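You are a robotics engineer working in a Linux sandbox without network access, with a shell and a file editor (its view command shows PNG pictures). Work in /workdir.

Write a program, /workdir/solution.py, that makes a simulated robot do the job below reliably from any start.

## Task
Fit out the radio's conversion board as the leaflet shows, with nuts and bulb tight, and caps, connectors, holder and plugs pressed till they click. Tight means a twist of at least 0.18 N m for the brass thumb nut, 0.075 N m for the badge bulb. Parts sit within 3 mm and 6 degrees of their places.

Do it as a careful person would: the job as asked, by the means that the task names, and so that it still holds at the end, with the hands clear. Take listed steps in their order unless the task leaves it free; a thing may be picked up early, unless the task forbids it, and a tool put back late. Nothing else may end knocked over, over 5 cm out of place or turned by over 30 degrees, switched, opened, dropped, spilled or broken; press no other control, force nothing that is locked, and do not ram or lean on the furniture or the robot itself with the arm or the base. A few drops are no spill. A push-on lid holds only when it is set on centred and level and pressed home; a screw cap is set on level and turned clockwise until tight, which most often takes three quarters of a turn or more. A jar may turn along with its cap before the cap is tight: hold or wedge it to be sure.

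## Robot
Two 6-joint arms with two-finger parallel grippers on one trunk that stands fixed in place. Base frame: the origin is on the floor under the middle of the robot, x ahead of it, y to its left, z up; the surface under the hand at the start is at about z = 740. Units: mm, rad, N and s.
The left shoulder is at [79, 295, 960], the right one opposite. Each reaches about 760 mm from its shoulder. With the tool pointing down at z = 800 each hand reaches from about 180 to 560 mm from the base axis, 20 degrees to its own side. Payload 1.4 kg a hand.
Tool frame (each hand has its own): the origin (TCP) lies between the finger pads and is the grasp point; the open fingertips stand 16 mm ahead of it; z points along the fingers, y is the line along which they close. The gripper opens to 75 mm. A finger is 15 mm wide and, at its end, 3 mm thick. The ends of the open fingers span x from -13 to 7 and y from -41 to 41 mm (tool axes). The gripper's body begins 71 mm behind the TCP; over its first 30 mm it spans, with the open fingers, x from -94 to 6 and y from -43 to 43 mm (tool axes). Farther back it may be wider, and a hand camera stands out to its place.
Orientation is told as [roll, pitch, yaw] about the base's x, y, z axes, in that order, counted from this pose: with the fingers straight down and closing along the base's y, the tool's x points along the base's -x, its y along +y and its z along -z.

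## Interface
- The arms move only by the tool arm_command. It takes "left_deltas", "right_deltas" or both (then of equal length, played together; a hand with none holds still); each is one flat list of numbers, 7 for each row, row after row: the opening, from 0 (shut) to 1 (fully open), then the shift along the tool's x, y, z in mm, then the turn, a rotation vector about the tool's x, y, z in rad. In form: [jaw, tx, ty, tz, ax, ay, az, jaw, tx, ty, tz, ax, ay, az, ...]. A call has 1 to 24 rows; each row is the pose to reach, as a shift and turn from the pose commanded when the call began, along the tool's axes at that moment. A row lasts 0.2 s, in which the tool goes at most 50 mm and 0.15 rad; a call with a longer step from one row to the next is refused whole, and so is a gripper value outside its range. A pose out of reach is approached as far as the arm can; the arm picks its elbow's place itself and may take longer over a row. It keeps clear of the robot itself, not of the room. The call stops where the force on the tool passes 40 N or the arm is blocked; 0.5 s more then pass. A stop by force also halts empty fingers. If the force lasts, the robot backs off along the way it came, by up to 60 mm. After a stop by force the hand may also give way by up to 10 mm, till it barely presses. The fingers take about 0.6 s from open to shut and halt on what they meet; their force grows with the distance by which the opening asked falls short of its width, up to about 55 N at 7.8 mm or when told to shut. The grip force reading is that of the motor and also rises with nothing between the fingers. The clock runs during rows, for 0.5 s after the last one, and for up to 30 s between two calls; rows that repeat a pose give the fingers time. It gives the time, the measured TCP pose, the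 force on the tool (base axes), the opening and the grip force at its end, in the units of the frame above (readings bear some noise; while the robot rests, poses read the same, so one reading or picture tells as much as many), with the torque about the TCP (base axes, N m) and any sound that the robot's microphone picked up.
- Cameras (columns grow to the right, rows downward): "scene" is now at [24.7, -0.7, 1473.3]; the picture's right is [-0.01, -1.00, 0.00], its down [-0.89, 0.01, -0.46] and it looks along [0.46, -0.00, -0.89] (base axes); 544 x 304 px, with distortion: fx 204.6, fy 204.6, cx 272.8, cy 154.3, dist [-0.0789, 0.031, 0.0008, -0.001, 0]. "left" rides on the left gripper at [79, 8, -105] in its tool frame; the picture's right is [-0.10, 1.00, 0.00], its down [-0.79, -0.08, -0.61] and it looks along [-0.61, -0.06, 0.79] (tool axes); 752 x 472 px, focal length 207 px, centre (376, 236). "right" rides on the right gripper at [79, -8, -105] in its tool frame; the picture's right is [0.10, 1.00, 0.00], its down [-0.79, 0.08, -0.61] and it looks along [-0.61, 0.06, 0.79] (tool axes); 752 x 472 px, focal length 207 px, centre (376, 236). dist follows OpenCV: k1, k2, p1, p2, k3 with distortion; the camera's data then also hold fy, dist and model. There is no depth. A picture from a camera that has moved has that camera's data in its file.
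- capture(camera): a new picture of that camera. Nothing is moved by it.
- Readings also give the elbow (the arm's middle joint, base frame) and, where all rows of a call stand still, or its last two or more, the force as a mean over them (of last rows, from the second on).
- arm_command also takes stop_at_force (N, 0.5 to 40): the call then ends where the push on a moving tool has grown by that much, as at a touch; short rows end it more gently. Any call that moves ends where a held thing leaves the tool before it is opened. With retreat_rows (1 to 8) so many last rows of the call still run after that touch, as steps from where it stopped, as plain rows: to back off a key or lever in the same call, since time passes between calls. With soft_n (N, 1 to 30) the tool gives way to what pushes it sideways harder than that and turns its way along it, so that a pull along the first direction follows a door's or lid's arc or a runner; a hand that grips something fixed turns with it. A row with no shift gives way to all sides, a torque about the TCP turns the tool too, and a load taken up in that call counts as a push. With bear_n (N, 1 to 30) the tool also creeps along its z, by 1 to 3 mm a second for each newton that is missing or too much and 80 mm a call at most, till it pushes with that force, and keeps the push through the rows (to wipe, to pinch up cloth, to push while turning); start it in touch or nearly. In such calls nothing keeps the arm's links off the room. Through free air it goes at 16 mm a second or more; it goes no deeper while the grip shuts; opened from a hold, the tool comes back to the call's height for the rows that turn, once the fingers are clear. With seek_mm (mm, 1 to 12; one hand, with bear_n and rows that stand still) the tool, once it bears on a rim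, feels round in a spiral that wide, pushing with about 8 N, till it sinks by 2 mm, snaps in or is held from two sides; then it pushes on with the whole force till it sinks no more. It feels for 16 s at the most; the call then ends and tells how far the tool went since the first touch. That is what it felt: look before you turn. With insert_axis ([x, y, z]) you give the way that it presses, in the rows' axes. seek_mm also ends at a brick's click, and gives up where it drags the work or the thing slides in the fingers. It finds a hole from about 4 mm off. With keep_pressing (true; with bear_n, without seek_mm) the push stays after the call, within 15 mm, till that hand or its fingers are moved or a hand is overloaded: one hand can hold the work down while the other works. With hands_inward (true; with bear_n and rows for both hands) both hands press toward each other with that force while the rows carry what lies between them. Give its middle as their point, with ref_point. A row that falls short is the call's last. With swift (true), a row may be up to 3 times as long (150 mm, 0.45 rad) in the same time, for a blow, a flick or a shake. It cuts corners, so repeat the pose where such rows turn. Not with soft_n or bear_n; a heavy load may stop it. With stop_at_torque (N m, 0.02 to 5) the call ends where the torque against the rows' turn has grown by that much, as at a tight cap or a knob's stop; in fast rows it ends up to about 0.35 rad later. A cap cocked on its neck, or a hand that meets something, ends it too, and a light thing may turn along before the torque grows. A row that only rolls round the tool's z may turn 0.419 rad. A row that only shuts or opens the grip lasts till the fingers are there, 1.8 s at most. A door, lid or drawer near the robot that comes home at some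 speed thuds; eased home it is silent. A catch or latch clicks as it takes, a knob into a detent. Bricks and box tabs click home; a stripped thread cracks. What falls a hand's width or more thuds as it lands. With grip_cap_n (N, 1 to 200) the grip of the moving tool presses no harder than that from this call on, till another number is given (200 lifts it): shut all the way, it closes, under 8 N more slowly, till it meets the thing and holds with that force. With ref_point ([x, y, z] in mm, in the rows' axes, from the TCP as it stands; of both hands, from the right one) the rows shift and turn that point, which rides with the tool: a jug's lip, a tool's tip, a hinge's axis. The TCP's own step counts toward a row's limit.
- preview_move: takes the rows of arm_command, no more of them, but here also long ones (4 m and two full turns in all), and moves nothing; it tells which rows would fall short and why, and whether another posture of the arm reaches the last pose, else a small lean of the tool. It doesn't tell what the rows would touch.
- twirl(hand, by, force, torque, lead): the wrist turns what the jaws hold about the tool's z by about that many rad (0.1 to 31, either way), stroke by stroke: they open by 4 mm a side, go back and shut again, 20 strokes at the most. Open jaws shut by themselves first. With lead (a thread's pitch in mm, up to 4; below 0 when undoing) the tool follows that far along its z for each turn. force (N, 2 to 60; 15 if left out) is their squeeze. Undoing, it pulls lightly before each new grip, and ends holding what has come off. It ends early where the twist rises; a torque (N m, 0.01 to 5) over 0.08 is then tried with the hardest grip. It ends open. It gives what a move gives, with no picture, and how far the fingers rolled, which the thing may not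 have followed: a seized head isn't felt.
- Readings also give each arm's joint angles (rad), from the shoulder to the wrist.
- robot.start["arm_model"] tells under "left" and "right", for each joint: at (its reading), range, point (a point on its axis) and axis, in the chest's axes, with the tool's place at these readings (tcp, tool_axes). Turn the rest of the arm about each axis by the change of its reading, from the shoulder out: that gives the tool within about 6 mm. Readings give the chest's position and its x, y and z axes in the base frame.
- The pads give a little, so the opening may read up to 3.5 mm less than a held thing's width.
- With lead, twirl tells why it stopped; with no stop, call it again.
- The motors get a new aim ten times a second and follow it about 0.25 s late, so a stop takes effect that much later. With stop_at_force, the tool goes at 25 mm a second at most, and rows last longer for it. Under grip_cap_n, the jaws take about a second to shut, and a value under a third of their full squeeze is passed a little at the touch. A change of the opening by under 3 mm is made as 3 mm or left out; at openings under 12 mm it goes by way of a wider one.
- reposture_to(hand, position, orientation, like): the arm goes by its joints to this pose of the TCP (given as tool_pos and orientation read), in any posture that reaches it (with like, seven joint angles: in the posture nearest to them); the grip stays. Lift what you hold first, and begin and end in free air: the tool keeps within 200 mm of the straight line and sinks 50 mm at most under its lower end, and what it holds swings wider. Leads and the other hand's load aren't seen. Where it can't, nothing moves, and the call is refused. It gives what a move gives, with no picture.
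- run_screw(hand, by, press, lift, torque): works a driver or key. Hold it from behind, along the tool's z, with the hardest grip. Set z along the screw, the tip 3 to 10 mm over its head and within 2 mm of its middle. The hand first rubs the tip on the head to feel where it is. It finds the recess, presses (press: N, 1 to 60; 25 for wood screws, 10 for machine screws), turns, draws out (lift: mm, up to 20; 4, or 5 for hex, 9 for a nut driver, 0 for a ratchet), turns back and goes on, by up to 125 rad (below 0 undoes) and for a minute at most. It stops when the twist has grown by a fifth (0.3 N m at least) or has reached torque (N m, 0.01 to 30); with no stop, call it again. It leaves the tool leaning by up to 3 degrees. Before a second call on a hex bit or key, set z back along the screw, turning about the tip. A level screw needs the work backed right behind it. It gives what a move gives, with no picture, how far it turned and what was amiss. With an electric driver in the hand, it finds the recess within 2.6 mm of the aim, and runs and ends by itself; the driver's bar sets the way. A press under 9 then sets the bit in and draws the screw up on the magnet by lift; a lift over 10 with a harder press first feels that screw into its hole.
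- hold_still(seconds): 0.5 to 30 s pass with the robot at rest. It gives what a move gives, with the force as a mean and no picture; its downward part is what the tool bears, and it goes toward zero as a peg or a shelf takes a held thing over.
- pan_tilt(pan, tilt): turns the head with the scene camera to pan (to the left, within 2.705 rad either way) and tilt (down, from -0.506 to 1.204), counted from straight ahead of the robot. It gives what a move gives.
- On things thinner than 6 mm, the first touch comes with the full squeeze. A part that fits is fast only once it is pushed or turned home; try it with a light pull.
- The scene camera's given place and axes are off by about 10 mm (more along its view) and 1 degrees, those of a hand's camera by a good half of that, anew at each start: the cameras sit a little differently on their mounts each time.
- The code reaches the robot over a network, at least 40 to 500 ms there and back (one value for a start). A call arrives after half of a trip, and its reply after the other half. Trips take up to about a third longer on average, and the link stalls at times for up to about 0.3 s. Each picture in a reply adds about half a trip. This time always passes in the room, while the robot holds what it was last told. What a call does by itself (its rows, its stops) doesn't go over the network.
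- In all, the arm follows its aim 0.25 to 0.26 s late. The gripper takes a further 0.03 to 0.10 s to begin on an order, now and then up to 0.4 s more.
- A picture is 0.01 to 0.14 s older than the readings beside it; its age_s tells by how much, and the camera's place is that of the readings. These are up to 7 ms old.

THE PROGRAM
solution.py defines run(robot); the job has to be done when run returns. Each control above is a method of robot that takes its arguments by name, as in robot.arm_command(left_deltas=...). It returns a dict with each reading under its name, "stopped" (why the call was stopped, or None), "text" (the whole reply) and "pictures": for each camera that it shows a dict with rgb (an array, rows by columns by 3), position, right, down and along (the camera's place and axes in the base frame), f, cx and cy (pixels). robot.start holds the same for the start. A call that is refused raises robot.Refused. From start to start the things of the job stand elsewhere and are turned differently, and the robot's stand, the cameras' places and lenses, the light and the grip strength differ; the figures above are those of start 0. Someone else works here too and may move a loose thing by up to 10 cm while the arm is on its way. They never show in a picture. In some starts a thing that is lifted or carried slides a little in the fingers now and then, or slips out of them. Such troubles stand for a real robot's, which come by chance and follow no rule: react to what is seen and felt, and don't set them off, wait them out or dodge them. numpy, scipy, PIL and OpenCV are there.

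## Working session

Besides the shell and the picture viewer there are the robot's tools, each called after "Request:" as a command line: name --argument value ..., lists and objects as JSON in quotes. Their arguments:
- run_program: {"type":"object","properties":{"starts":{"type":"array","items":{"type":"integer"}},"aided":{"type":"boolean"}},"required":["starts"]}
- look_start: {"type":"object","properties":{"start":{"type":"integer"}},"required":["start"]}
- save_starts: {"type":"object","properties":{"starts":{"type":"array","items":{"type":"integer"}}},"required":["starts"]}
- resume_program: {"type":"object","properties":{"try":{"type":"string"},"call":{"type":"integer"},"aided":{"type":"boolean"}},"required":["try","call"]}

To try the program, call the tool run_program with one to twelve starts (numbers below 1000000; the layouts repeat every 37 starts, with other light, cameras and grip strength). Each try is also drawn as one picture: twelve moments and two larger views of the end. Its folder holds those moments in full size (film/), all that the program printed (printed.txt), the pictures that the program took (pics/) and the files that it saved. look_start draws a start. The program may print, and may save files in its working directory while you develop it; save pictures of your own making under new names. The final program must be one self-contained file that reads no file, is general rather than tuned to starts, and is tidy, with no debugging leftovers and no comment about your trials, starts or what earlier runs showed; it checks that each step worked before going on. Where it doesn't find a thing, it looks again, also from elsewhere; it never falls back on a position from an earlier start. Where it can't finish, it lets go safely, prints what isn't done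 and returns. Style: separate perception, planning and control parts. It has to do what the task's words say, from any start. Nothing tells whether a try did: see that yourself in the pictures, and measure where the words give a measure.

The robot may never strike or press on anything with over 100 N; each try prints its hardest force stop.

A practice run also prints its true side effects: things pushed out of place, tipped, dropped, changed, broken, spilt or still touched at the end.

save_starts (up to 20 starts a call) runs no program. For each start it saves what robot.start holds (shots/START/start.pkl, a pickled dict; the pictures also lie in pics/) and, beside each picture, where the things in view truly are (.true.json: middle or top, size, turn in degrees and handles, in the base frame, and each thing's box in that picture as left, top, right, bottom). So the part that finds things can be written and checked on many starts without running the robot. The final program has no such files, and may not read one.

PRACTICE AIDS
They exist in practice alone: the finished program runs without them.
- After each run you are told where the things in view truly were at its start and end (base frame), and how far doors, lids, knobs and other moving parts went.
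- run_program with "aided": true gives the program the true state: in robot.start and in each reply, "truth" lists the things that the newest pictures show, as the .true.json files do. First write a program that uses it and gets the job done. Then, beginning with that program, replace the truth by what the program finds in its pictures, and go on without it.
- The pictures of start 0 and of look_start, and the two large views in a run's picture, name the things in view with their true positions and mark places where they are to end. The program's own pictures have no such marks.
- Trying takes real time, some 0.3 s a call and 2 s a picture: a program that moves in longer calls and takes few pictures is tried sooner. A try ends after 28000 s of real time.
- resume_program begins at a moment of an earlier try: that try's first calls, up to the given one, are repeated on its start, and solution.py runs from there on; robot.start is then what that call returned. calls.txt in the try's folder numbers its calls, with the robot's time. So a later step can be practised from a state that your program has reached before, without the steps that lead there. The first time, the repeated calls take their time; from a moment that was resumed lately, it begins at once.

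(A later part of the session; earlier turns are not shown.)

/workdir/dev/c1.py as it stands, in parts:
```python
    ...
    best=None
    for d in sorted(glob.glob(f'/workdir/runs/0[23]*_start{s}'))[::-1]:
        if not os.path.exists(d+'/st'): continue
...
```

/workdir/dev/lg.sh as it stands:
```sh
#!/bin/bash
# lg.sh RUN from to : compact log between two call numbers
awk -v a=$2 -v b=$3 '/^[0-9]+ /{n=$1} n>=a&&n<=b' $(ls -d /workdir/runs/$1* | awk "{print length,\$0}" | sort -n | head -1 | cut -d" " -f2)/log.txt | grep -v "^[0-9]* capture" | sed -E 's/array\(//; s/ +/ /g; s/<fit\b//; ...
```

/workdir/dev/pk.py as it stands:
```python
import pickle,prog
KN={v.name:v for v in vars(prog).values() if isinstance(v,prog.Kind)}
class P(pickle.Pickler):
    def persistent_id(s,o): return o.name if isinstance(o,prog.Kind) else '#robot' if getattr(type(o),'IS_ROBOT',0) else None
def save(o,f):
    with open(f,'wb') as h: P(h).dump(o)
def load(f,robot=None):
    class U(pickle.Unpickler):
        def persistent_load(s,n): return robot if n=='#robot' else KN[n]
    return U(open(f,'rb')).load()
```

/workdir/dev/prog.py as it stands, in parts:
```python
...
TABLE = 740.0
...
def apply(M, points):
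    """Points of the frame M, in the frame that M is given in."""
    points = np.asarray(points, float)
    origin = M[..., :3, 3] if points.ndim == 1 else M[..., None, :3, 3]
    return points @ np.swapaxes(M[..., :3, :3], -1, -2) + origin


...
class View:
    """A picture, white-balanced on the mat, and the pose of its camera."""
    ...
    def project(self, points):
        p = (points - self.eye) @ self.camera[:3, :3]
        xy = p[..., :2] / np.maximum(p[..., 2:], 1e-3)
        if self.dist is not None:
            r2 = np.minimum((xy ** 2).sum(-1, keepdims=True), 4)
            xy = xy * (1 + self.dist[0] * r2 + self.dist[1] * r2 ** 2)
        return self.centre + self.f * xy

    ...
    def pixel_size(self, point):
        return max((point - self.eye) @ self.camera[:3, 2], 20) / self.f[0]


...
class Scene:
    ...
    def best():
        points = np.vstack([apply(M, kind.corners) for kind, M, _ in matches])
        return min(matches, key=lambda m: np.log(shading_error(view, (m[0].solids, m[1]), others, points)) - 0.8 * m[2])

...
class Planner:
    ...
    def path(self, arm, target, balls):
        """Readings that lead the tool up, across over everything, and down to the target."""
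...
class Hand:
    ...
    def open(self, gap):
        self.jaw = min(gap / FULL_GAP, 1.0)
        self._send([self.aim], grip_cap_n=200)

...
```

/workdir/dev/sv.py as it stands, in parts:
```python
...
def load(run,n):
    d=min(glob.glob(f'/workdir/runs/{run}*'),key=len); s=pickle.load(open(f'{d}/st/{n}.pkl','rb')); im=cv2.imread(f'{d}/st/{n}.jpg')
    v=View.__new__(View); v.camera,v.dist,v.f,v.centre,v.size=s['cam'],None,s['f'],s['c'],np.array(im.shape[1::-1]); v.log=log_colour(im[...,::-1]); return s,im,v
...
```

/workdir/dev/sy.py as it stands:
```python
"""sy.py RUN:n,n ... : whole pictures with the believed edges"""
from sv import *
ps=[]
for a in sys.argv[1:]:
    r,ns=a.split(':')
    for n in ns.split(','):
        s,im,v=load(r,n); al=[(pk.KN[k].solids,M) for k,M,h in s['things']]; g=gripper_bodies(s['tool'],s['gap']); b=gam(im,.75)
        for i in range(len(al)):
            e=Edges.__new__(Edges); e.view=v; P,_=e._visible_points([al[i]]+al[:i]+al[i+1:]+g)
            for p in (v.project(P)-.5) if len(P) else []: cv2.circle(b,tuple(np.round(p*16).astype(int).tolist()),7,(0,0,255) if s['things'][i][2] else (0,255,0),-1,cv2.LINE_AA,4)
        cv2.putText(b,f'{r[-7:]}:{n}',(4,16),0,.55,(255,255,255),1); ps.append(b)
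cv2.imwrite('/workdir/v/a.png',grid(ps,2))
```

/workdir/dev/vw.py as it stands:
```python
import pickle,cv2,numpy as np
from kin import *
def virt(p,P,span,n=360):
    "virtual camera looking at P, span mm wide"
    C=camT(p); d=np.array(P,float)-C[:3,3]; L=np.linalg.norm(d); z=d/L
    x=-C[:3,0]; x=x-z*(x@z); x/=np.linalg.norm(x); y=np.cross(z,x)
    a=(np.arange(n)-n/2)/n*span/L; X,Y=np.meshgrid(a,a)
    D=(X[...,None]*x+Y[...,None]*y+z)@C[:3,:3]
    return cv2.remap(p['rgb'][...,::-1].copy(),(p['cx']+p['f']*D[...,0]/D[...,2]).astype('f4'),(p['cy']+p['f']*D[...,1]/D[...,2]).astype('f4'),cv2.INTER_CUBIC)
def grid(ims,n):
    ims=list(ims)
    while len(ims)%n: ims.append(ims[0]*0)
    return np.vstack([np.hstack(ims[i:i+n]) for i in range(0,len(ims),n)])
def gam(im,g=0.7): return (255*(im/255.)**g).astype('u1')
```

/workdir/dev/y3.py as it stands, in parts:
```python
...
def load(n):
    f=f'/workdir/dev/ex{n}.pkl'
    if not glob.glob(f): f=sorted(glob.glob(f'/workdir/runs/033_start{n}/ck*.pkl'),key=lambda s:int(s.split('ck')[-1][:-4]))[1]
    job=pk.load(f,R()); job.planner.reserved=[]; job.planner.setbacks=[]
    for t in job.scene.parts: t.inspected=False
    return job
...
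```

View /workdir/v/a.png

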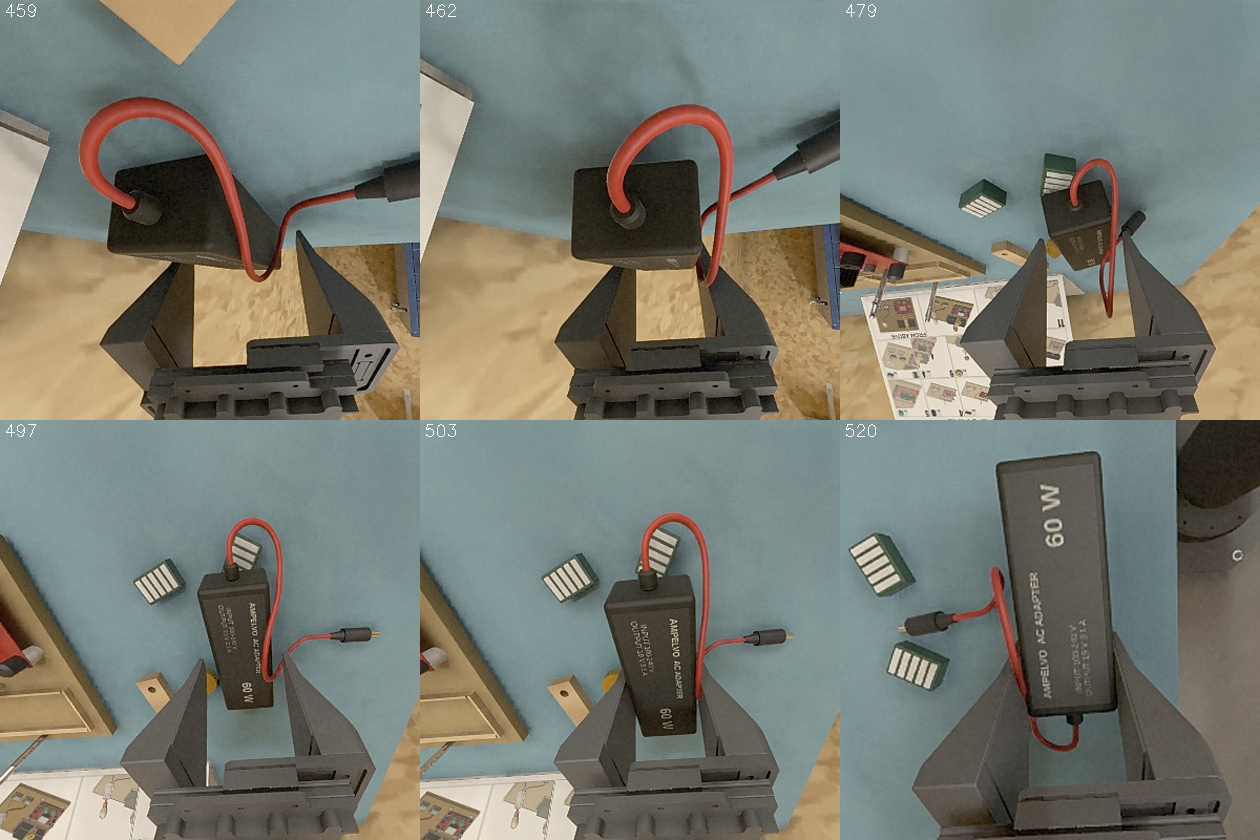

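```bash
cd /workdir && sed -n '95,346p' src/b_models.py
```

```text
                yield self.centre + r * spokes[:, :, 0] + z * UP, spokes[:, :, 1]
        e = eye - self.centre
        cosine = (self.r0 + self.flare * (e[2] - self.z0)) / norm(e[:2])
        if abs(cosine) < 1:
            for u in rot("z", np.arctan2(e[1], e[0]) + np.arccos(cosine) * np.r_[1, -1])[:, :, 0]:
                yield from _dots_on_line(self.centre + u * self.r0 + self.z0 * UP,
                                         self.centre + u * self.r1 + self.z1 * UP, step)

    def distance(self, points):
        p = points - self.centre
        out = norm(p[..., :2], axis=-1) - max(self.r0, self.r1)
        over = np.maximum(self.z0 - p[..., 2], p[..., 2] - self.z1)
        return np.where((out > 0) & (over > 0), np.hypot(out, over), np.maximum(out, over))


def _dots_on_line(a, b, step):
    length = norm(b - a)
    if length > 0.8 * step:
        n = min(int(length / step) + 1, 40)
        yield a + np.outer((np.arange(n) + 0.7) / (n + 0.4), b - a), np.tile(unit(b - a), (n, 1))


def slab(xy, size, z0, z1):
    return [(xy[0] + i * size[0] / 2, xy[1] + j * size[1] / 2, z)
            for i in (-1, 1) for j in (-1, 1) for z in (z0, z1)]


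def block(xy, size, z0, z1, colour, **looks):
    return Prism(slab(xy, size, z0, z1), colour, **looks)


def rod(xy, radius, z0, z1, colour, **looks):
    return Cone(xy, (z0, radius), (z1, radius), colour, **looks)


def hole(xy, radius, z, colour):
    return rod(xy, radius, z - 0.05, z + 0.05, colour)


def lathe(profile, colour, **looks):
    return [Cone((0, 0), a, b, colour, **looks) for a, b in zip(profile, profile[1:]) if b[0] > a[0]]


def fence(xy, inner, wall, z0, z1, colour, bevel, **looks):
    """Four walls round a pocket, with a bevel that leads into it."""
    section = [(0, z0), (0, z1 - bevel), (bevel, z1), (wall, z1), (wall, z0)]
    return [Prism([(xy[0] + i * (inner[0] / 2 + out), xy[1] + j * (inner[1] / 2 + out), z)
                   for out, z in section for i, j in ends], colour, **looks)
            for ends in (((1, 1), (1, -1)), ((-1, 1), (-1, -1)), ((1, 1), (-1, 1)), ((1, -1), (-1, -1)))]


# One finger by levels along the tool's z: (z, rear edge, thickness); the front edge is at x = 6.
FINGER = np.array([(15.4, -4.7, 3.2), (0, -17.4, 5.7), (-8, -22.6, 7), (-40, -43.5, 19.7), (-62, -90, 23)])
FINGER_FRONT, FULL_GAP = 6.0, 75.0
PAD_POINTS = np.array([(x, 0, z) for x in (-4, 0, 2.5, 4.5) for z in (4, 8, 11, 13.5)])    # between the pads


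def finger(side, gap):
    return [Prism([(x, side * (gap / 2 + y), z) for z, rear, thick in FINGER[levels]
                   for x in (FINGER_FRONT, rear) for y in (0, thick)], GREY, sharp=sharp, shade=0)
            for levels, sharp in ((slice(0, 3), True), (slice(2, 4), True), (slice(3, 5), False))]


FINGER_SOLIDS = {side: finger(side, 0) for side in (1, -1)}
PALM_SOLIDS = [block((-44, 0), (100, 90), -100, -62, GREY)]
CAMERA_AT = np.array([79.0, 0.0, -105.0])
TRUNK_FRONT, TRUNK_TOP = 164.0, 905.0


def _finger_balls():
    for z in (13.8, 11, 7.5, 4, 0, -5, -11, -18, -26, -35, -45, -55):
        rear, thick = (np.interp(-z, -FINGER[:, 0], FINGER[:, k]) for k in (1, 2))
        r = thick / 2
        for x in np.linspace(FINGER_FRONT - r, rear + r, int((FINGER_FRONT - rear) / thick) + 2):
            yield x, r, z, r


FINGER_BALLS = np.array(list(_finger_balls()))
PALM_BALLS = np.array(
    [(x, y, z, 10) for x in np.linspace(-85, -3, 6) for y in np.linspace(-36, 36, 5) for z in (-71, -92)]
    + [(-88, y, -68, 15) for y in np.linspace(-32, 32, 5)]
    + [(-44, 0, z, r) for z, r in ((-125, 36), (-165, 36), (-205, 40), (-240, 48))]
    + [(x, 0, -126, 13) for x in (10, 30, 50)] + [(86, y, -115, 21.5) for y in (-8, 8)])


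def gripper_balls(gap):
    """Spheres (x, y, z, radius) that fill the gripper, in the tool frame."""
    balls = FINGER_BALLS + (0, gap / 2, 0, 0)
    return np.vstack([balls, balls * (1, -1, 1, 1), PALM_BALLS])


def gripper_bodies(tool, gap):
    return [(PALM_SOLIDS, tool)] + [(solids, tool @ pose(p=(0, side * gap / 2, 0)))
                                    for side, solids in FINGER_SOLIDS.items()]


@dataclass(frozen=True)
class Grip:
    """Where a part is held: the fingers close along its "x" or "y" over `point`,
    which then lies `depth` ahead of the TCP."""
    axis: str
    width: float
    point: tuple
    depth: float


@dataclass(frozen=True)
class Thread:
    """How a part is screwed home."""
    pitch: float
    squeeze: float
    tight: float    # the twist that counts as tight, with a margin
    limit: float    # the rise of the twist at which a stroke is stopped
    push: float     # on the last turn, so that what the part is screwed into doesn't turn along


UPRIGHT, UPSIDE_DOWN, ON_SIDE, ON_BACK = np.eye(3), rot("x", np.pi), rot("y", np.pi / 2), rot("x", -np.pi / 2)


@dataclass(eq=False)
class Kind:
    """A kind of thing. Its frame stands at the middle of its foot, as it is fitted."""
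    name: str
    solids: list
    palette: tuple = ()         # the colours by which it is spotted
    count: int = 1
    rests: tuple = (UPRIGHT,)   # the ways in which it can lie, the usual one first
    turns: int = 1              # how often it looks the same in a turn about z; 0 if round
    grips: tuple = ()
    squeeze: float = 40.0
    entry: float = 0.0          # how deep it goes into its place
    approach: float = 12.0      # from how far over that it has to come straight down
    stop: float = 0.0           # how far over its seat it rests till it is pressed or screwed
    capture: float = 2.0        # from how far aside it still slides in
    clicks: bool = False
    thread: Thread = None
    self_righting: float = 0.0  # the lean from which it safely settles upright
    lean: float = 0.0           # how far it may lean about its x when it is taken or let go
    tilt_cost: float = 0.3      # how much a tool tilted by 45 degrees hampers fitting it

    def __post_init__(self):
        self.corners = np.vstack([s.corners for s in self.solids])
        self.low, self.high = self.corners.min(0), self.corners.max(0)
        self.middle = (self.low + self.high) / 2
        self.radius = norm(self.corners - self.middle, axis=1).max()

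    @property
    def hull(self):
        """Points that fill its bounding box."""
        ticks = [np.linspace(a, b, int((b - a) / 16) + 2) for a, b in zip(self.low, self.high)]
        return np.stack(np.meshgrid(*ticks), -1).reshape(-1, 3)

    def resting(self, R, xy, floor=TABLE):
        """The pose with axes R and the middle over xy, touching the floor."""
        middle, lowest = R @ self.middle, (R[..., 2, :] @ self.corners.T).min(-1)
        return pose(R, (np.asarray(xy) @ np.eye(2, 3) - middle) * (1, 1, 0)
                    + np.multiply.outer(floor - lowest, UP))


BOARD_TOP, POST_TOP, STUD_TOP, PCB = 15.0, 41.0, 75.0, 1.6
AMP_AT, TRAY_AT, SEAT_AT = np.array([-62.65, -44.9]), np.array([-58.5, 52.5]), (86, 50.5)
CLIPS_AT, STUDS_AT = [(44, -52), (100, -52)], [TRAY_AT + (0, y) for y in (34, -34)]
AMP_HOLES = [(x, y) for y in (32, -32) for x in (-49, 49)]
SOCKETS_AT, JACK_AT = [(-18, -27), (18, -27)], (-42, 0)
CORD_ROOT = np.array([-65.0, 0.0, 17.0])    # on the power supply

OPEN_FINGERS = Kind("open fingers", finger(1, FULL_GAP) + finger(-1, FULL_GAP))
BOARD = Kind("board", [
    block((0, 0), (260, 190), 3, BOARD_TOP, MDF),
    *[rod(AMP_AT + xy, 1.8, BOARD_TOP, POST_TOP, WHITE) for xy in AMP_HOLES],
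    *[rod(xy, 2.7, BOARD_TOP, STUD_TOP, STEEL, sharp=False) for xy in STUDS_AT],
    *fence(TRAY_AT, (112.8, 44.7), 4.1, BOARD_TOP, 22, (165, 120, 72), 2, shade=0.5),
    *[s for xy in CLIPS_AT for s in fence(xy, (30.9, 20.8), 3, BOARD_TOP, 20.2, (135, 128, 122), 1.2, shade=0.6)],
    rod(SEAT_AT, 18, BOARD_TOP, 27, WHITE), hole(SEAT_AT, 9.1, 27, (100, 85, 65))])
LEAFLET = Kind("leaflet", [
    Prism([(x, y, z) for x, z in outline for y in (-212, 212)], colour, sharp=sharp, shade=0.1)
    for outline, colour, sharp in ((((0, 0), (0, 4), (75, 124), (76, 122)), WHITE, True),
                                   (((75, 124), (76, 122), (170, 276), (171, 274)), WHITE, False),
                                   (((2, 0), (171, 272), (175, 0)), MDF, False))])
STAND = Kind("stand", [
    block((0, 0), (40, 100), 0, 17, WOOD),
    hole((0, 27), 9.75, 17, (120, 90, 55)), hole((0, -27), 7.5, 17, (120, 90, 55))], (WOOD,))
SPACER = Kind("spacer", [
    rod((0, 0), 6, 0, 14, WHITE), *[hole((0, 0), 2.3, z, (90, 85, 75)) for z in (0, 14)]],
    (WHITE, CREAM), count=4, rests=(UPRIGHT, ON_SIDE), turns=0, grips=(Grip("y", 12, (0, 0, 8), 9),),
    entry=26, self_righting=25 * DEG)
AMP = Kind("amplifier", [
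    block((0, 0), (110, 76), 0, PCB, RED), *[hole(xy, 2.45, PCB, MAT) for xy in AMP_HOLES],
    block((0, 9), (38, 26), PCB, 23, (16, 14, 12)), block((46, 0), (15.4, 28.5), PCB, 2.1, BLUE),
    rod(JACK_AT, 7, PCB, 13, BLACK), hole(JACK_AT, 3.5, 13, (8, 6, 6)),
    *[s for xy in SOCKETS_AT for s in fence(xy, (15.6, 10.6), 2.25, PCB, 8.8, GREEN, 1, shade=0.6)],
    *[rod((x, y), 4, PCB, 9.7, STEEL) for x in (-27, 27) for y in (-11, 24.3)]],
    (RED, BLACK, GREEN, BLUE), grips=(Grip("y", 26, (0, 9, 15), 6), Grip("x", 38, (0, 7, 17), 8)), squeeze=50, entry=12)
CAP = Kind("cap", [
    *lathe([(0, 5.9), (13.1, 5.9), (15, 4)], BLACK, shade=0.6), hole((0, 0), 2.7, 0, (22, 20, 18))],
    (BLACK,), count=4, rests=(ON_SIDE, UPRIGHT, UPSIDE_DOWN), turns=0, grips=(Grip("y", 12, (0, 0, 7.5), 9.5),),
    squeeze=55, entry=10.4, stop=1.5, clicks=True, self_righting=25 * DEG)
TERMINAL = Kind("terminal block", [
    block((0, 0), (15.2, 10.2), 0, 7, GREEN), block((0, 0), (17, 13), 7, 22, GREEN),
    *[block((x, y), (4, 0.1), 10, 15, (35, 50, 25)) for x in (-4, 4) for y in (-6.5, 6.5)],
    *[hole((x, 0), 2.5, 22, STEEL) for x in (-4, 4)]],
    (GREEN,), count=2, rests=(ON_BACK, UPRIGHT, ON_SIDE, UPSIDE_DOWN), turns=2,
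    grips=(Grip("x", 17, (0, 0, 15), 9), Grip("y", 13, (0, 0, 15), 9)),
    squeeze=55, entry=7, stop=6, capture=1.5, clicks=True, self_righting=10 * DEG, tilt_cost=0.8)
SUPPLY = Kind("power supply", [
    Prism(slab((0, 0), (110, 43), 3, 29) + slab((0, 0), (104, 37), 0, 32), BLACK),
    block((-60, 0), (10, 7.5), 13, 20.5, BLACK),
    *[block(xy, size, 32, 32.1, PRINT, sharp=False) for xy, size in (((32, -1), (24, 7.5)), ((-18, 10), (57, 4)))]],
    (BLACK,), grips=tuple(Grip("y", 43, (x, 0, 21), 3) for x in (0, -17, 17, -28, 28)), squeeze=55, entry=5.6,
    approach=58, lean=20 * DEG)
BAR = Kind("clamp bar", [
    block((0, 0), (22, 90), 0, 12, WOOD),
    *[hole((0, y), 3.65, z, (60, 50, 35)) for y in (-34, 34) for z in (0, 12)]],
    (WOOD,), rests=(UPRIGHT, ON_SIDE), turns=2, grips=(Grip("x", 22, (0, 0, 6.5), 9.5),), entry=28)
NUT = Kind("thumb nut", [
    *lathe([(0, 7.7), (7, 7.7), (7, 13), (15, 13)], BRASS, shade=0.55, glint=GLINTING_BRASS),
    *[hole((0, 0), 3.1, z, (30, 25, 10)) for z in (0, 15)]],
    (BRASS, GLINTING_BRASS), count=2, rests=(UPRIGHT, UPSIDE_DOWN, ON_SIDE), turns=0,
    grips=(Grip("y", 26, (0, 0, 11), 8),), entry=16, stop=5.5, thread=Thread(1.0, 50, 0.35, 0.4, 0))
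PLUG = Kind("plug", [
    rod((0, 0), 2.75, 0, 9, STEEL, sharp=False),
    *lathe([(9, 5.8), (30.5, 5.8), (30.5, 4.2), (40.5, 2.4)], BLACK)],
    (BLACK,), rests=(ON_SIDE,), turns=0, grips=(Grip("y", 11.6, (0, 0, 21), 9.5),),
    squeeze=55, entry=9, stop=8, clicks=True)
LEVER = Kind("lever connector", [
    block((0, 0), (30, 20), 0, 12.5, DARK_GREEN),
    *[block((5.67 * i, 0), (4.3, 16.3), 12.5, 14, WHITE) for i in range(-2, 3)]],
    (DARK_GREEN, PALE_GREEN, WHITE), count=2, rests=(UPRIGHT, ON_BACK, ON_SIDE, UPSIDE_DOWN), turns=2,
    grips=(Grip("y", 20, (0, 0, 11.5), 10), Grip("x", 30, (0, 0, 11.5), 10)),
    squeeze=55, entry=5, stop=4, capture=1.5, clicks=True)
HOLDER = Kind("lamp holder", [
    *lathe([(0, 9), (11, 9), (11, 13.1), (45.3, 13.1)], WHITE, shade=0.3),
    hole((0, 0), 6.3, 45.3, (140, 125, 110))],
    (WHITE, CREAM), rests=(ON_SIDE, UPRIGHT, UPSIDE_DOWN), turns=0, grips=(Grip("y", 26, (0, 0, 30), 4),),
    squeeze=55, entry=11.5, stop=10, clicks=True, self_righting=8 * DEG)
BULB = Kind("bulb", [
    rod((0, 0), 5.9, 0, 20.4, STEEL, sharp=False),
    *lathe([(20.4, 6.9), (26.6, 11.2), (46.3, 11.2), (52.6, 8.6), (56, 3.2)], CREAM, shade=0.1)],
    (WHITE, CREAM), rests=(ON_SIDE,), turns=0, grips=(Grip("y", 22.4, (0, 0, 37), 5.5),), squeeze=20,
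    entry=18, stop=5, thread=Thread(2.0, 35, 0.1, 0.25, 22))

# Room on and beside the board that will be taken up.
FITTINGS = Kind("fittings", [
    block(AMP_AT, (110, 76), BOARD_TOP, 52, RED), block(TRAY_AT, (110, 43), BOARD_TOP, 47, BLACK),
    block(TRAY_AT, (26, 94), 47, STUD_TOP, WOOD)])
CORD_ARCH = Kind("cord", [Prism(
    [(-95, -60, 95), (-95, -30, 95), (-140, -60, 85), (-110, 20, 90), (-125, 58, 40), (-170, -40, 60),
     (-170, 55, 60), (-180, -40, 0), (-180, 55, 0), (-125, -60, 0), (-125, 58, 0)], BLACK)])

LOOSE_KINDS = (AMP, SUPPLY, STAND, BAR, LEVER, BULB, HOLDER, NUT, TERMINAL, PLUG, SPACER, CAP)
```

```bash
cd /workdir && grep -n -A9 "^def mismatch\|^def unlike_mat\|^def silhouette\|^def blobs\|^def log_colour" src/d_vision.py | cut -c1-170; sed -n '1,62p' src/d_vision.py | grep -n "def \|class "; grep -n -A42 "^class Thing" src/c_belief.py | cut -c1-150
```

```text
5:def log_colour(rgb):
6-    return np.log(np.asarray(rgb, "f4") + 20)
7-
8-
9-class View:
10-    """A picture, white-balanced on the mat, and the pose of its camera."""
11-
12-    def __init__(self, picture, camera):
13-        self.camera, self.dist = camera, picture.get("dist")
14-        self.f = np.array([picture["f"], picture.get("fy", picture["f"])])
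--
285:def mismatch(log, colour):
286-    """How unlike a colour each pixel is, from 0 to 1; shading counts for little."""
287-    expected = log_colour(colour)
288-    d = log - expected
289-    vivid = np.ptp(expected, axis=-1)
290-    hue = ((d[..., 0] - d[..., 1]) ** 2 + (d[..., 2] - d[..., 1]) ** 2) / (0.13 + 0.3 * vivid) ** 2
291-    light = np.maximum(abs(d.mean(-1) + 0.12) - 0.4, 0) ** 2 / 0.25 ** 2
292-    return np.minimum(hue + light, 1)
293-
294-
295:def unlike_mat(log):
296-    return np.minimum(mismatch(log, MAT), mismatch(log, SHADED_MAT))
297-
298-
299:def silhouette(view, bodies, grow):
300-    """The pixels that the bodies cover, and `grow` more all round."""
301-    mask = np.zeros(view.size[::-1], "u1")
302-    for solids, M in bodies:
303-        for solid in solids:
304-            corners = apply(M, solid.corners)
305-            ahead = (corners - view.eye) @ view.camera[:3, 2]
306-            corners += np.outer(np.maximum(8 - ahead, 0), view.camera[:3, 2])
307-            if solid.bulky and ahead.max() > 8:
308-                outline = cv2.convexHull((8 * view.project(corners) - 4).astype("i4"))
--
313:def blobs(mask):
314-    """The pixel centres of each patch of a mask."""
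315-    mask = cv2.morphologyEx(mask.astype("u1"), cv2.MORPH_CLOSE, np.ones((3, 3), "u1"))
316-    labels, _ = ndimage.label(ndimage.binary_opening(mask, np.ones((2, 2))), np.ones((3, 3)))
317-    for n, (rows, columns) in enumerate(ndimage.find_objects(labels), 1):
318-        v, u = np.nonzero(labels[rows, columns] == n)
319-        if len(u) >= 12:
320-            yield np.c_[u + columns.start, v + rows.start] + 0.5
321-
322-
5:def log_colour(rgb):
9:class View:
12:    def __init__(self, picture, camera):
25:    def eye(self):
28:    def project(self, points):
36:    def rays(self, uv):
40:    def on_level(self, uv, z):
44:    def shows(self, uv, margin=4):
47:    def sample(self, uv):
51:    def pixel_size(self, point):
55:def cast(eye, rays, bodies):
131:class Thing:
132-    """A thing that lies in the room (no parent), rides on another thing or is held by an arm."""
133-
134-    def __init__(self, belief, kind):
135-        self.belief, self.kind = belief, kind
136-        self.slot = belief.admit(self, np.ones(6))
137-        self.parent, self.local, self.known = None, np.eye(4), False
138-        self.grain = np.inf     # the size of a pixel in the picture in which it was recognised
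139-        self.inspected = False  # whether that was a close look from above
140-
141-    def nudge(self, by):
142-        self.local = self.local @ twist(by)
143-
144-    @property
145-    def pose(self):
146-        return self.parent.pose @ self.local if self.parent else self.local
147-
148-    @property
149-    def middle(self):
150-        return apply(self.pose, self.kind.middle)
151-
152-    @property
153-    def body(self):
154-        return self.kind.solids, self.pose
155-
156-    @property
157-    def loose(self):
158-        return self.known and self.parent is None and self.kind in LOOSE_KINDS
159-
160-    @property
161-    def held(self):
162-        return isinstance(self.parent, Arm)
163-
164-    def rides_on(self, other):
165-        return self.parent is other or isinstance(self.parent, Thing) and self.parent.rides_on(other)
166-
167-    def jacobian(self):
168-        own = adjoint(self.pose) @ self.belief.selector(self.slot)
169-        return own + self.parent.jacobian() if self.parent else own
170-
171-    def doubt(self, against, point):
172-        """The covariance of a point that rides on the thing, as seen from another thing."""
173-        return self.belief.spread((adjoint(pose(p=-point)) @ (self.jacobian() - against.jacobian()))[:3])
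```

```bash
cd /workdir && sed -n 1,14p src/b_models.py | cut -c1-160; cat > dev/c2.py <<'E'
import json,glob,numpy as np
for s in range(20):
    T={}
    for f in glob.glob(f'/workdir/shots/{s}/**/*.true.json',recursive=True):
        d=json.load(open(f)); d=d if isinstance(d,list) else d.get('things',[])
        for t in d: T.setdefault(t['name'],[]).append(t)
    g=lambda k:next((v[0] for n,v in T.items() if k in n),None)
    p,q,b,bar=g('power supply'),g('plug'),g('conversion board'),g('bar')
    c=lambda t: None if t is None else (np.round(t['centre'][:2]).astype(int).tolist(),t['yaw'])
    rel=None
    if p and q:
        a=np.radians(p['yaw']); d=np.subtract(q['centre'],p['centre'])[:2]; rel=np.round([d@[np.cos(a),np.sin(a)],d@[-np.sin(a),np.cos(a)]])
    print(s,'board',c(b),'psu',c(p),'plug',c(q),'rel',rel,'bar',c(bar))
E
python dev/c2.py
```

```text
# ======================================================================================
# Models
# ======================================================================================

# Colours of level faces, in a picture scaled so that the mat has the colour MAT.
MAT, SHADED_MAT = (80, 103, 103), (58, 68, 56)
WHITE, CREAM, BLACK, GREY = (205, 190, 168), (195, 172, 122), (37, 33, 29), (48, 44, 40)
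GREEN, DARK_GREEN, RED, BLUE = (88, 152, 90), (33, 55, 33), (125, 30, 17), (40, 35, 70)
WOOD, MDF, BRASS, STEEL = (170, 126, 76), (129, 97, 52), (138, 90, 15), (130, 116, 98)
GLINTING_BRASS, PRINT, PALE_GREEN = (205, 158, 52), (105, 95, 78), (100, 112, 86)


class Solid:
    """A convex piece of a model: it can be hit by rays, outlined and kept clear of."""
0 board ([476, 76], -93.0) psu ([541, 311], 31.0) plug None rel None bar ([300, 186], -160.0)
1 board ([569, 34], -89.0) psu ([568, 251], 132.0) plug None rel None bar ([441, 408], -151.0)
2 board ([507, 99], -91.0) psu ([653, 339], -91.0) plug None rel None bar ([430, 295], 81.0)
3 board ([518, 48], 92.0) psu ([628, 289], -77.0) plug None rel None bar ([383, 228], 83.0)
4 board ([562, 125], -92.0) psu ([678, 337], -108.0) plug None rel None bar ([453, 396], -133.0)
5 board ([475, -20], -90.0) psu ([638, 276], 79.0) plug None rel None bar ([547, 179], -78.0)
6 board ([537, 132], -88.0) psu ([563, 368], -69.0) plug None rel None bar ([468, 522], 158.0)
7 board ([507, 44], -89.0) psu ([648, 291], -82.0) plug None rel None bar ([340, 400], 41.0)
8 board ([544, 40], -94.0) psu ([704, 335], -97.0) plug None rel None bar ([372, 88], 178.0)
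9 board ([525, 30], -90.0) psu ([621, 285], -84.0) plug None rel None bar ([476, 440], -158.0)
10 board ([525, 30], -90.0) psu ([587, 293], 24.0) plug None rel None bar ([359, 163], -178.0)
11 board ([522, 127], -91.0) psu ([650, 382], -86.0) plug None rel None bar ([497, 359], -59.0)
12 board ([375, -20], -90.0) psu ([396, 237], -96.0) plug None rel None bar ([288, 253], 178.0)
13 board ([498, -21], -91.0) psu ([547, 252], 45.0) plug None rel None bar ([372, 311], 150.0)
14 board ([578, 92], -89.0) psu ([628, 320], -87.0) plug None rel None bar ([483, 289], -26.0)
15 board ([569, -34], -87.0) psu ([651, 215], -97.0) plug None rel None bar ([400, 0], -104.0)
16 board ([525, -70], -90.0) psu ([660, 270], 112.0) plug None rel None bar ([338, 90], 165.0)
17 board ([593, 141], -91.0) psu ([688, 350], -153.0) plug None rel None bar ([564, 343], 56.0)
18 board ([490, -130], -93.0) psu ([413, 237], 102.0) plug None rel None bar ([514, 85], 131.0)
19 board ([525, 80], -90.0) psu ([633, 309], -89.0) plug None rel None bar ([382, 235], -162.0)
```

```bash
cd /workdir/dev && cat > c3.py <<'E'
from sv import *
import os
ps=[]
for s in range(20):
    ds=[d for d in sorted(glob.glob(f'/workdir/runs/0[23]*_start{s}')) if os.path.exists(d+'/st') and min([int(f[:-4]) for f in os.listdir(d+'/st')] or [99])<10]
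    if not ds: print(s,'none'); continue
    d=ds[-1]; ns=sorted({int(f[:-4]) for f in os.listdir(d+'/st') if int(f[:-4])<30})
    def ld(n):
        st=pickle.load(open(f'{d}/st/{n}.pkl','rb')); return st
    P=[M for k,M,h in ld(ns[-1])['things'] if k=='power supply']
    if not P: print(s,'nopsu'); continue
    P=P[0]; c=apply(P,(-45,0,0)); best=None
    for n in ns:
        st=ld(n); v=View.__new__(View); v.camera,v.dist,v.f,v.centre,v.size=st['cam'],None,st['f'],st['c'],np.array([752,472]); uv=v.project(c)
        sc=v.pixel_size(c)+(0 if 40<uv[1]<215 and 60<uv[0]<690 else 3)
        if best is None or sc<best[0]: best=sc,n,v
    _,n,v=best; im=cv2.imread(f'{d}/st/{n}.jpg')
    g=np.mgrid[170:-170:-1.2,170:-170:-1.2]; W=np.dstack([c[0]+g[0],c[1]+g[1],np.full(g[0].shape,TABLE+5)]); uv=v.project(W).astype('f4')
    o=gam(cv2.remap(im,uv[...,0],uv[...,1],cv2.INTER_LINEAR),.7); cv2.putText(o,f'{s}',(4,16),0,.55,(255,255,255),1); ps.append(o); print(s,d[-12:],n,end='; ')
cv2.imwrite('/workdir/v/a.png',grid(ps,5))
E
python c3.py
```

```text
0 s/033_start0 10; 1 s/033_start1 14; 2 s/032_start2 14; 3 s/033_start3 13; 4 s/032_start4 12; 5 s/035_start5 15; 6 s/031_start6 14; 7 s/032_start7 13; 8 s/033_start8 17; 9 s/032_start9 13; 10 /033_start10 21; 11 /035_start11 12; 12 /033_start12 10; 13 /033_start13 21; 14 /032_start14 15; 15 /032_start15 13; 16 none
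17 /033_start17 8; 18 none
19 none
```

View /workdir/v/a.png

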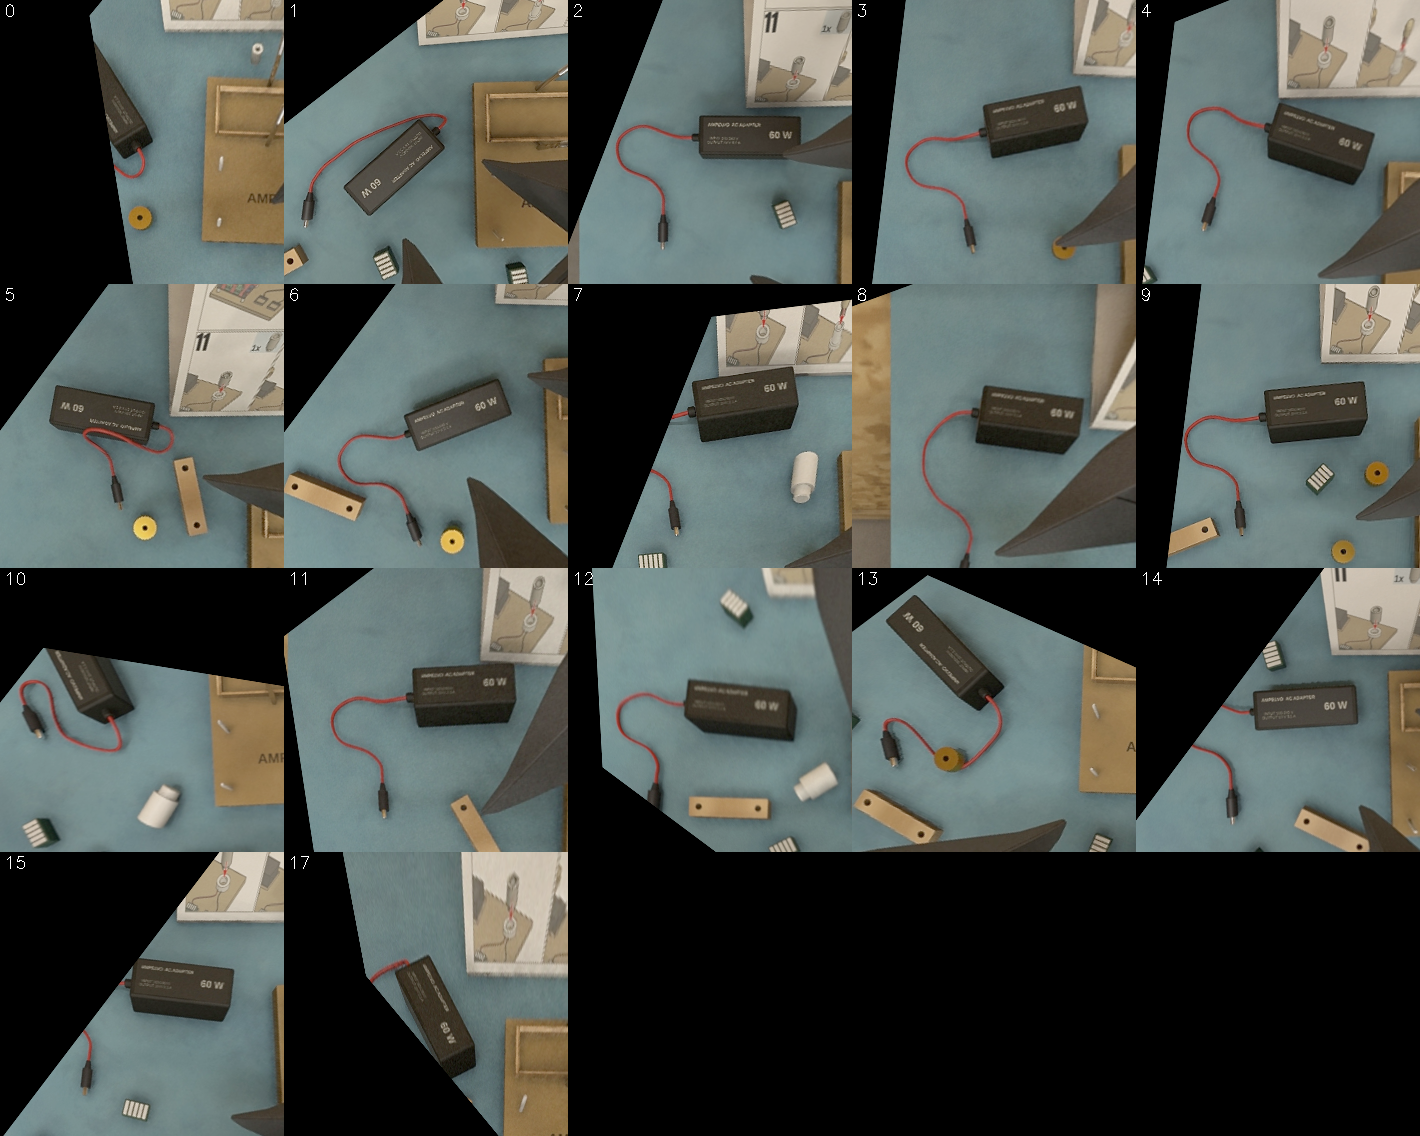

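```bash
cd /workdir/dev && for a in "035_start11 526 529" "035_start11 562 573" "035_start5 600 603" "035_start5 684 687" "035_start5 489 492"; do ./lg.sh $a 120 | grep -E "LEG|TROUBLE|fit power|SLID"; echo; done; python sy.py 035_start11:528,569,572,576 035_start5:602,686
```

```text
 LEG power supply [662. 379. 756.] left yaw 74 tilt 45 askew 75.0 lean -0.20 axis [-0.31 -0.93 -0.2 ]
 fit power supply 318 0.51 7 [1.7 -0. 0.6 -0.3 -0.4 0.1]
 fit power supply 317 0.48 4 [1.7 -0.6 0.6 -0.2 -0.4 0.2]
 TROUBLE the power supply is not where it was

 fit power supply 299 0.60 5 [2.2 2.2 0. 1.2 7.9 -0.3]
 fit power supply 299 0.60 5 [2.2 2.1 -0.1 1.1 8. -0.3]
 fit power supply 299 0.60 5 [2.2 2.1 -0.1 1.1 8. -0.3]
 fit power supply 299 0.59 0 [-0. 0.1 0.3 0.1 -0.2 0.1]
 fit power supply 243 0.76 9 [-1. 1.7 0.7 -1.3 -1. 0.1]
 fit power supply 243 0.76 2 [-1. 1.7 0.6 -1.4 -1.1 0.1]
 SLID
 fit power supply 310 0.37 21 [4.1 1.7 4.6 0.2 -0.5 -0.7]
 LEG power supply [446. 491. 756.] left yaw 120 tilt -10 -> yaw 88 tilt -10 final lean 0.09 width 43
 fit power supply 247 0.27 2 [-0. 0.2 0.6 -0.4 -0. -0.4]
 fit power supply 251 0.41 88 [-1.3 -1.5 8.2 0.4 -0.3 0.5]
 TROUBLE the power supply is not where it was

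 fit power supply 248 0.52 13 [-1.1 -1.1 2.3 -0.1 -0.1 -0. ]
 fit power supply 248 0.48 7 [-1.6 -1.1 2.1 -0.1 -0. -0.6]
 TROUBLE the power supply is not where it was

 LEG power supply [535. 49. 771.] left yaw 90 tilt -20 -> yaw 91 tilt -20 final lean 0.00 width 43
 fit power supply 251 0.48 6 [0.1 -0.6 1.9 0. 0.1 0. ]
 fit power supply 249 0.49 4 [0. 0.9 -1.1 -0.7 0. 0.3]
 TROUBLE the power supply is not where it was

 LEG power supply [476. 272. 756.] left yaw 0 tilt 35 -> yaw -90 tilt 35 final lean 0.00 width 43
 fit power supply 305 0.30 3 [0.5 -0.2 0.3 0.1 -0.2 -0.7]
 fit power supply 296 0.26 9 [6.8 2.4 -0.2 -0. 0.9 1.5]
 TROUBLE the power supply is not where it was
```

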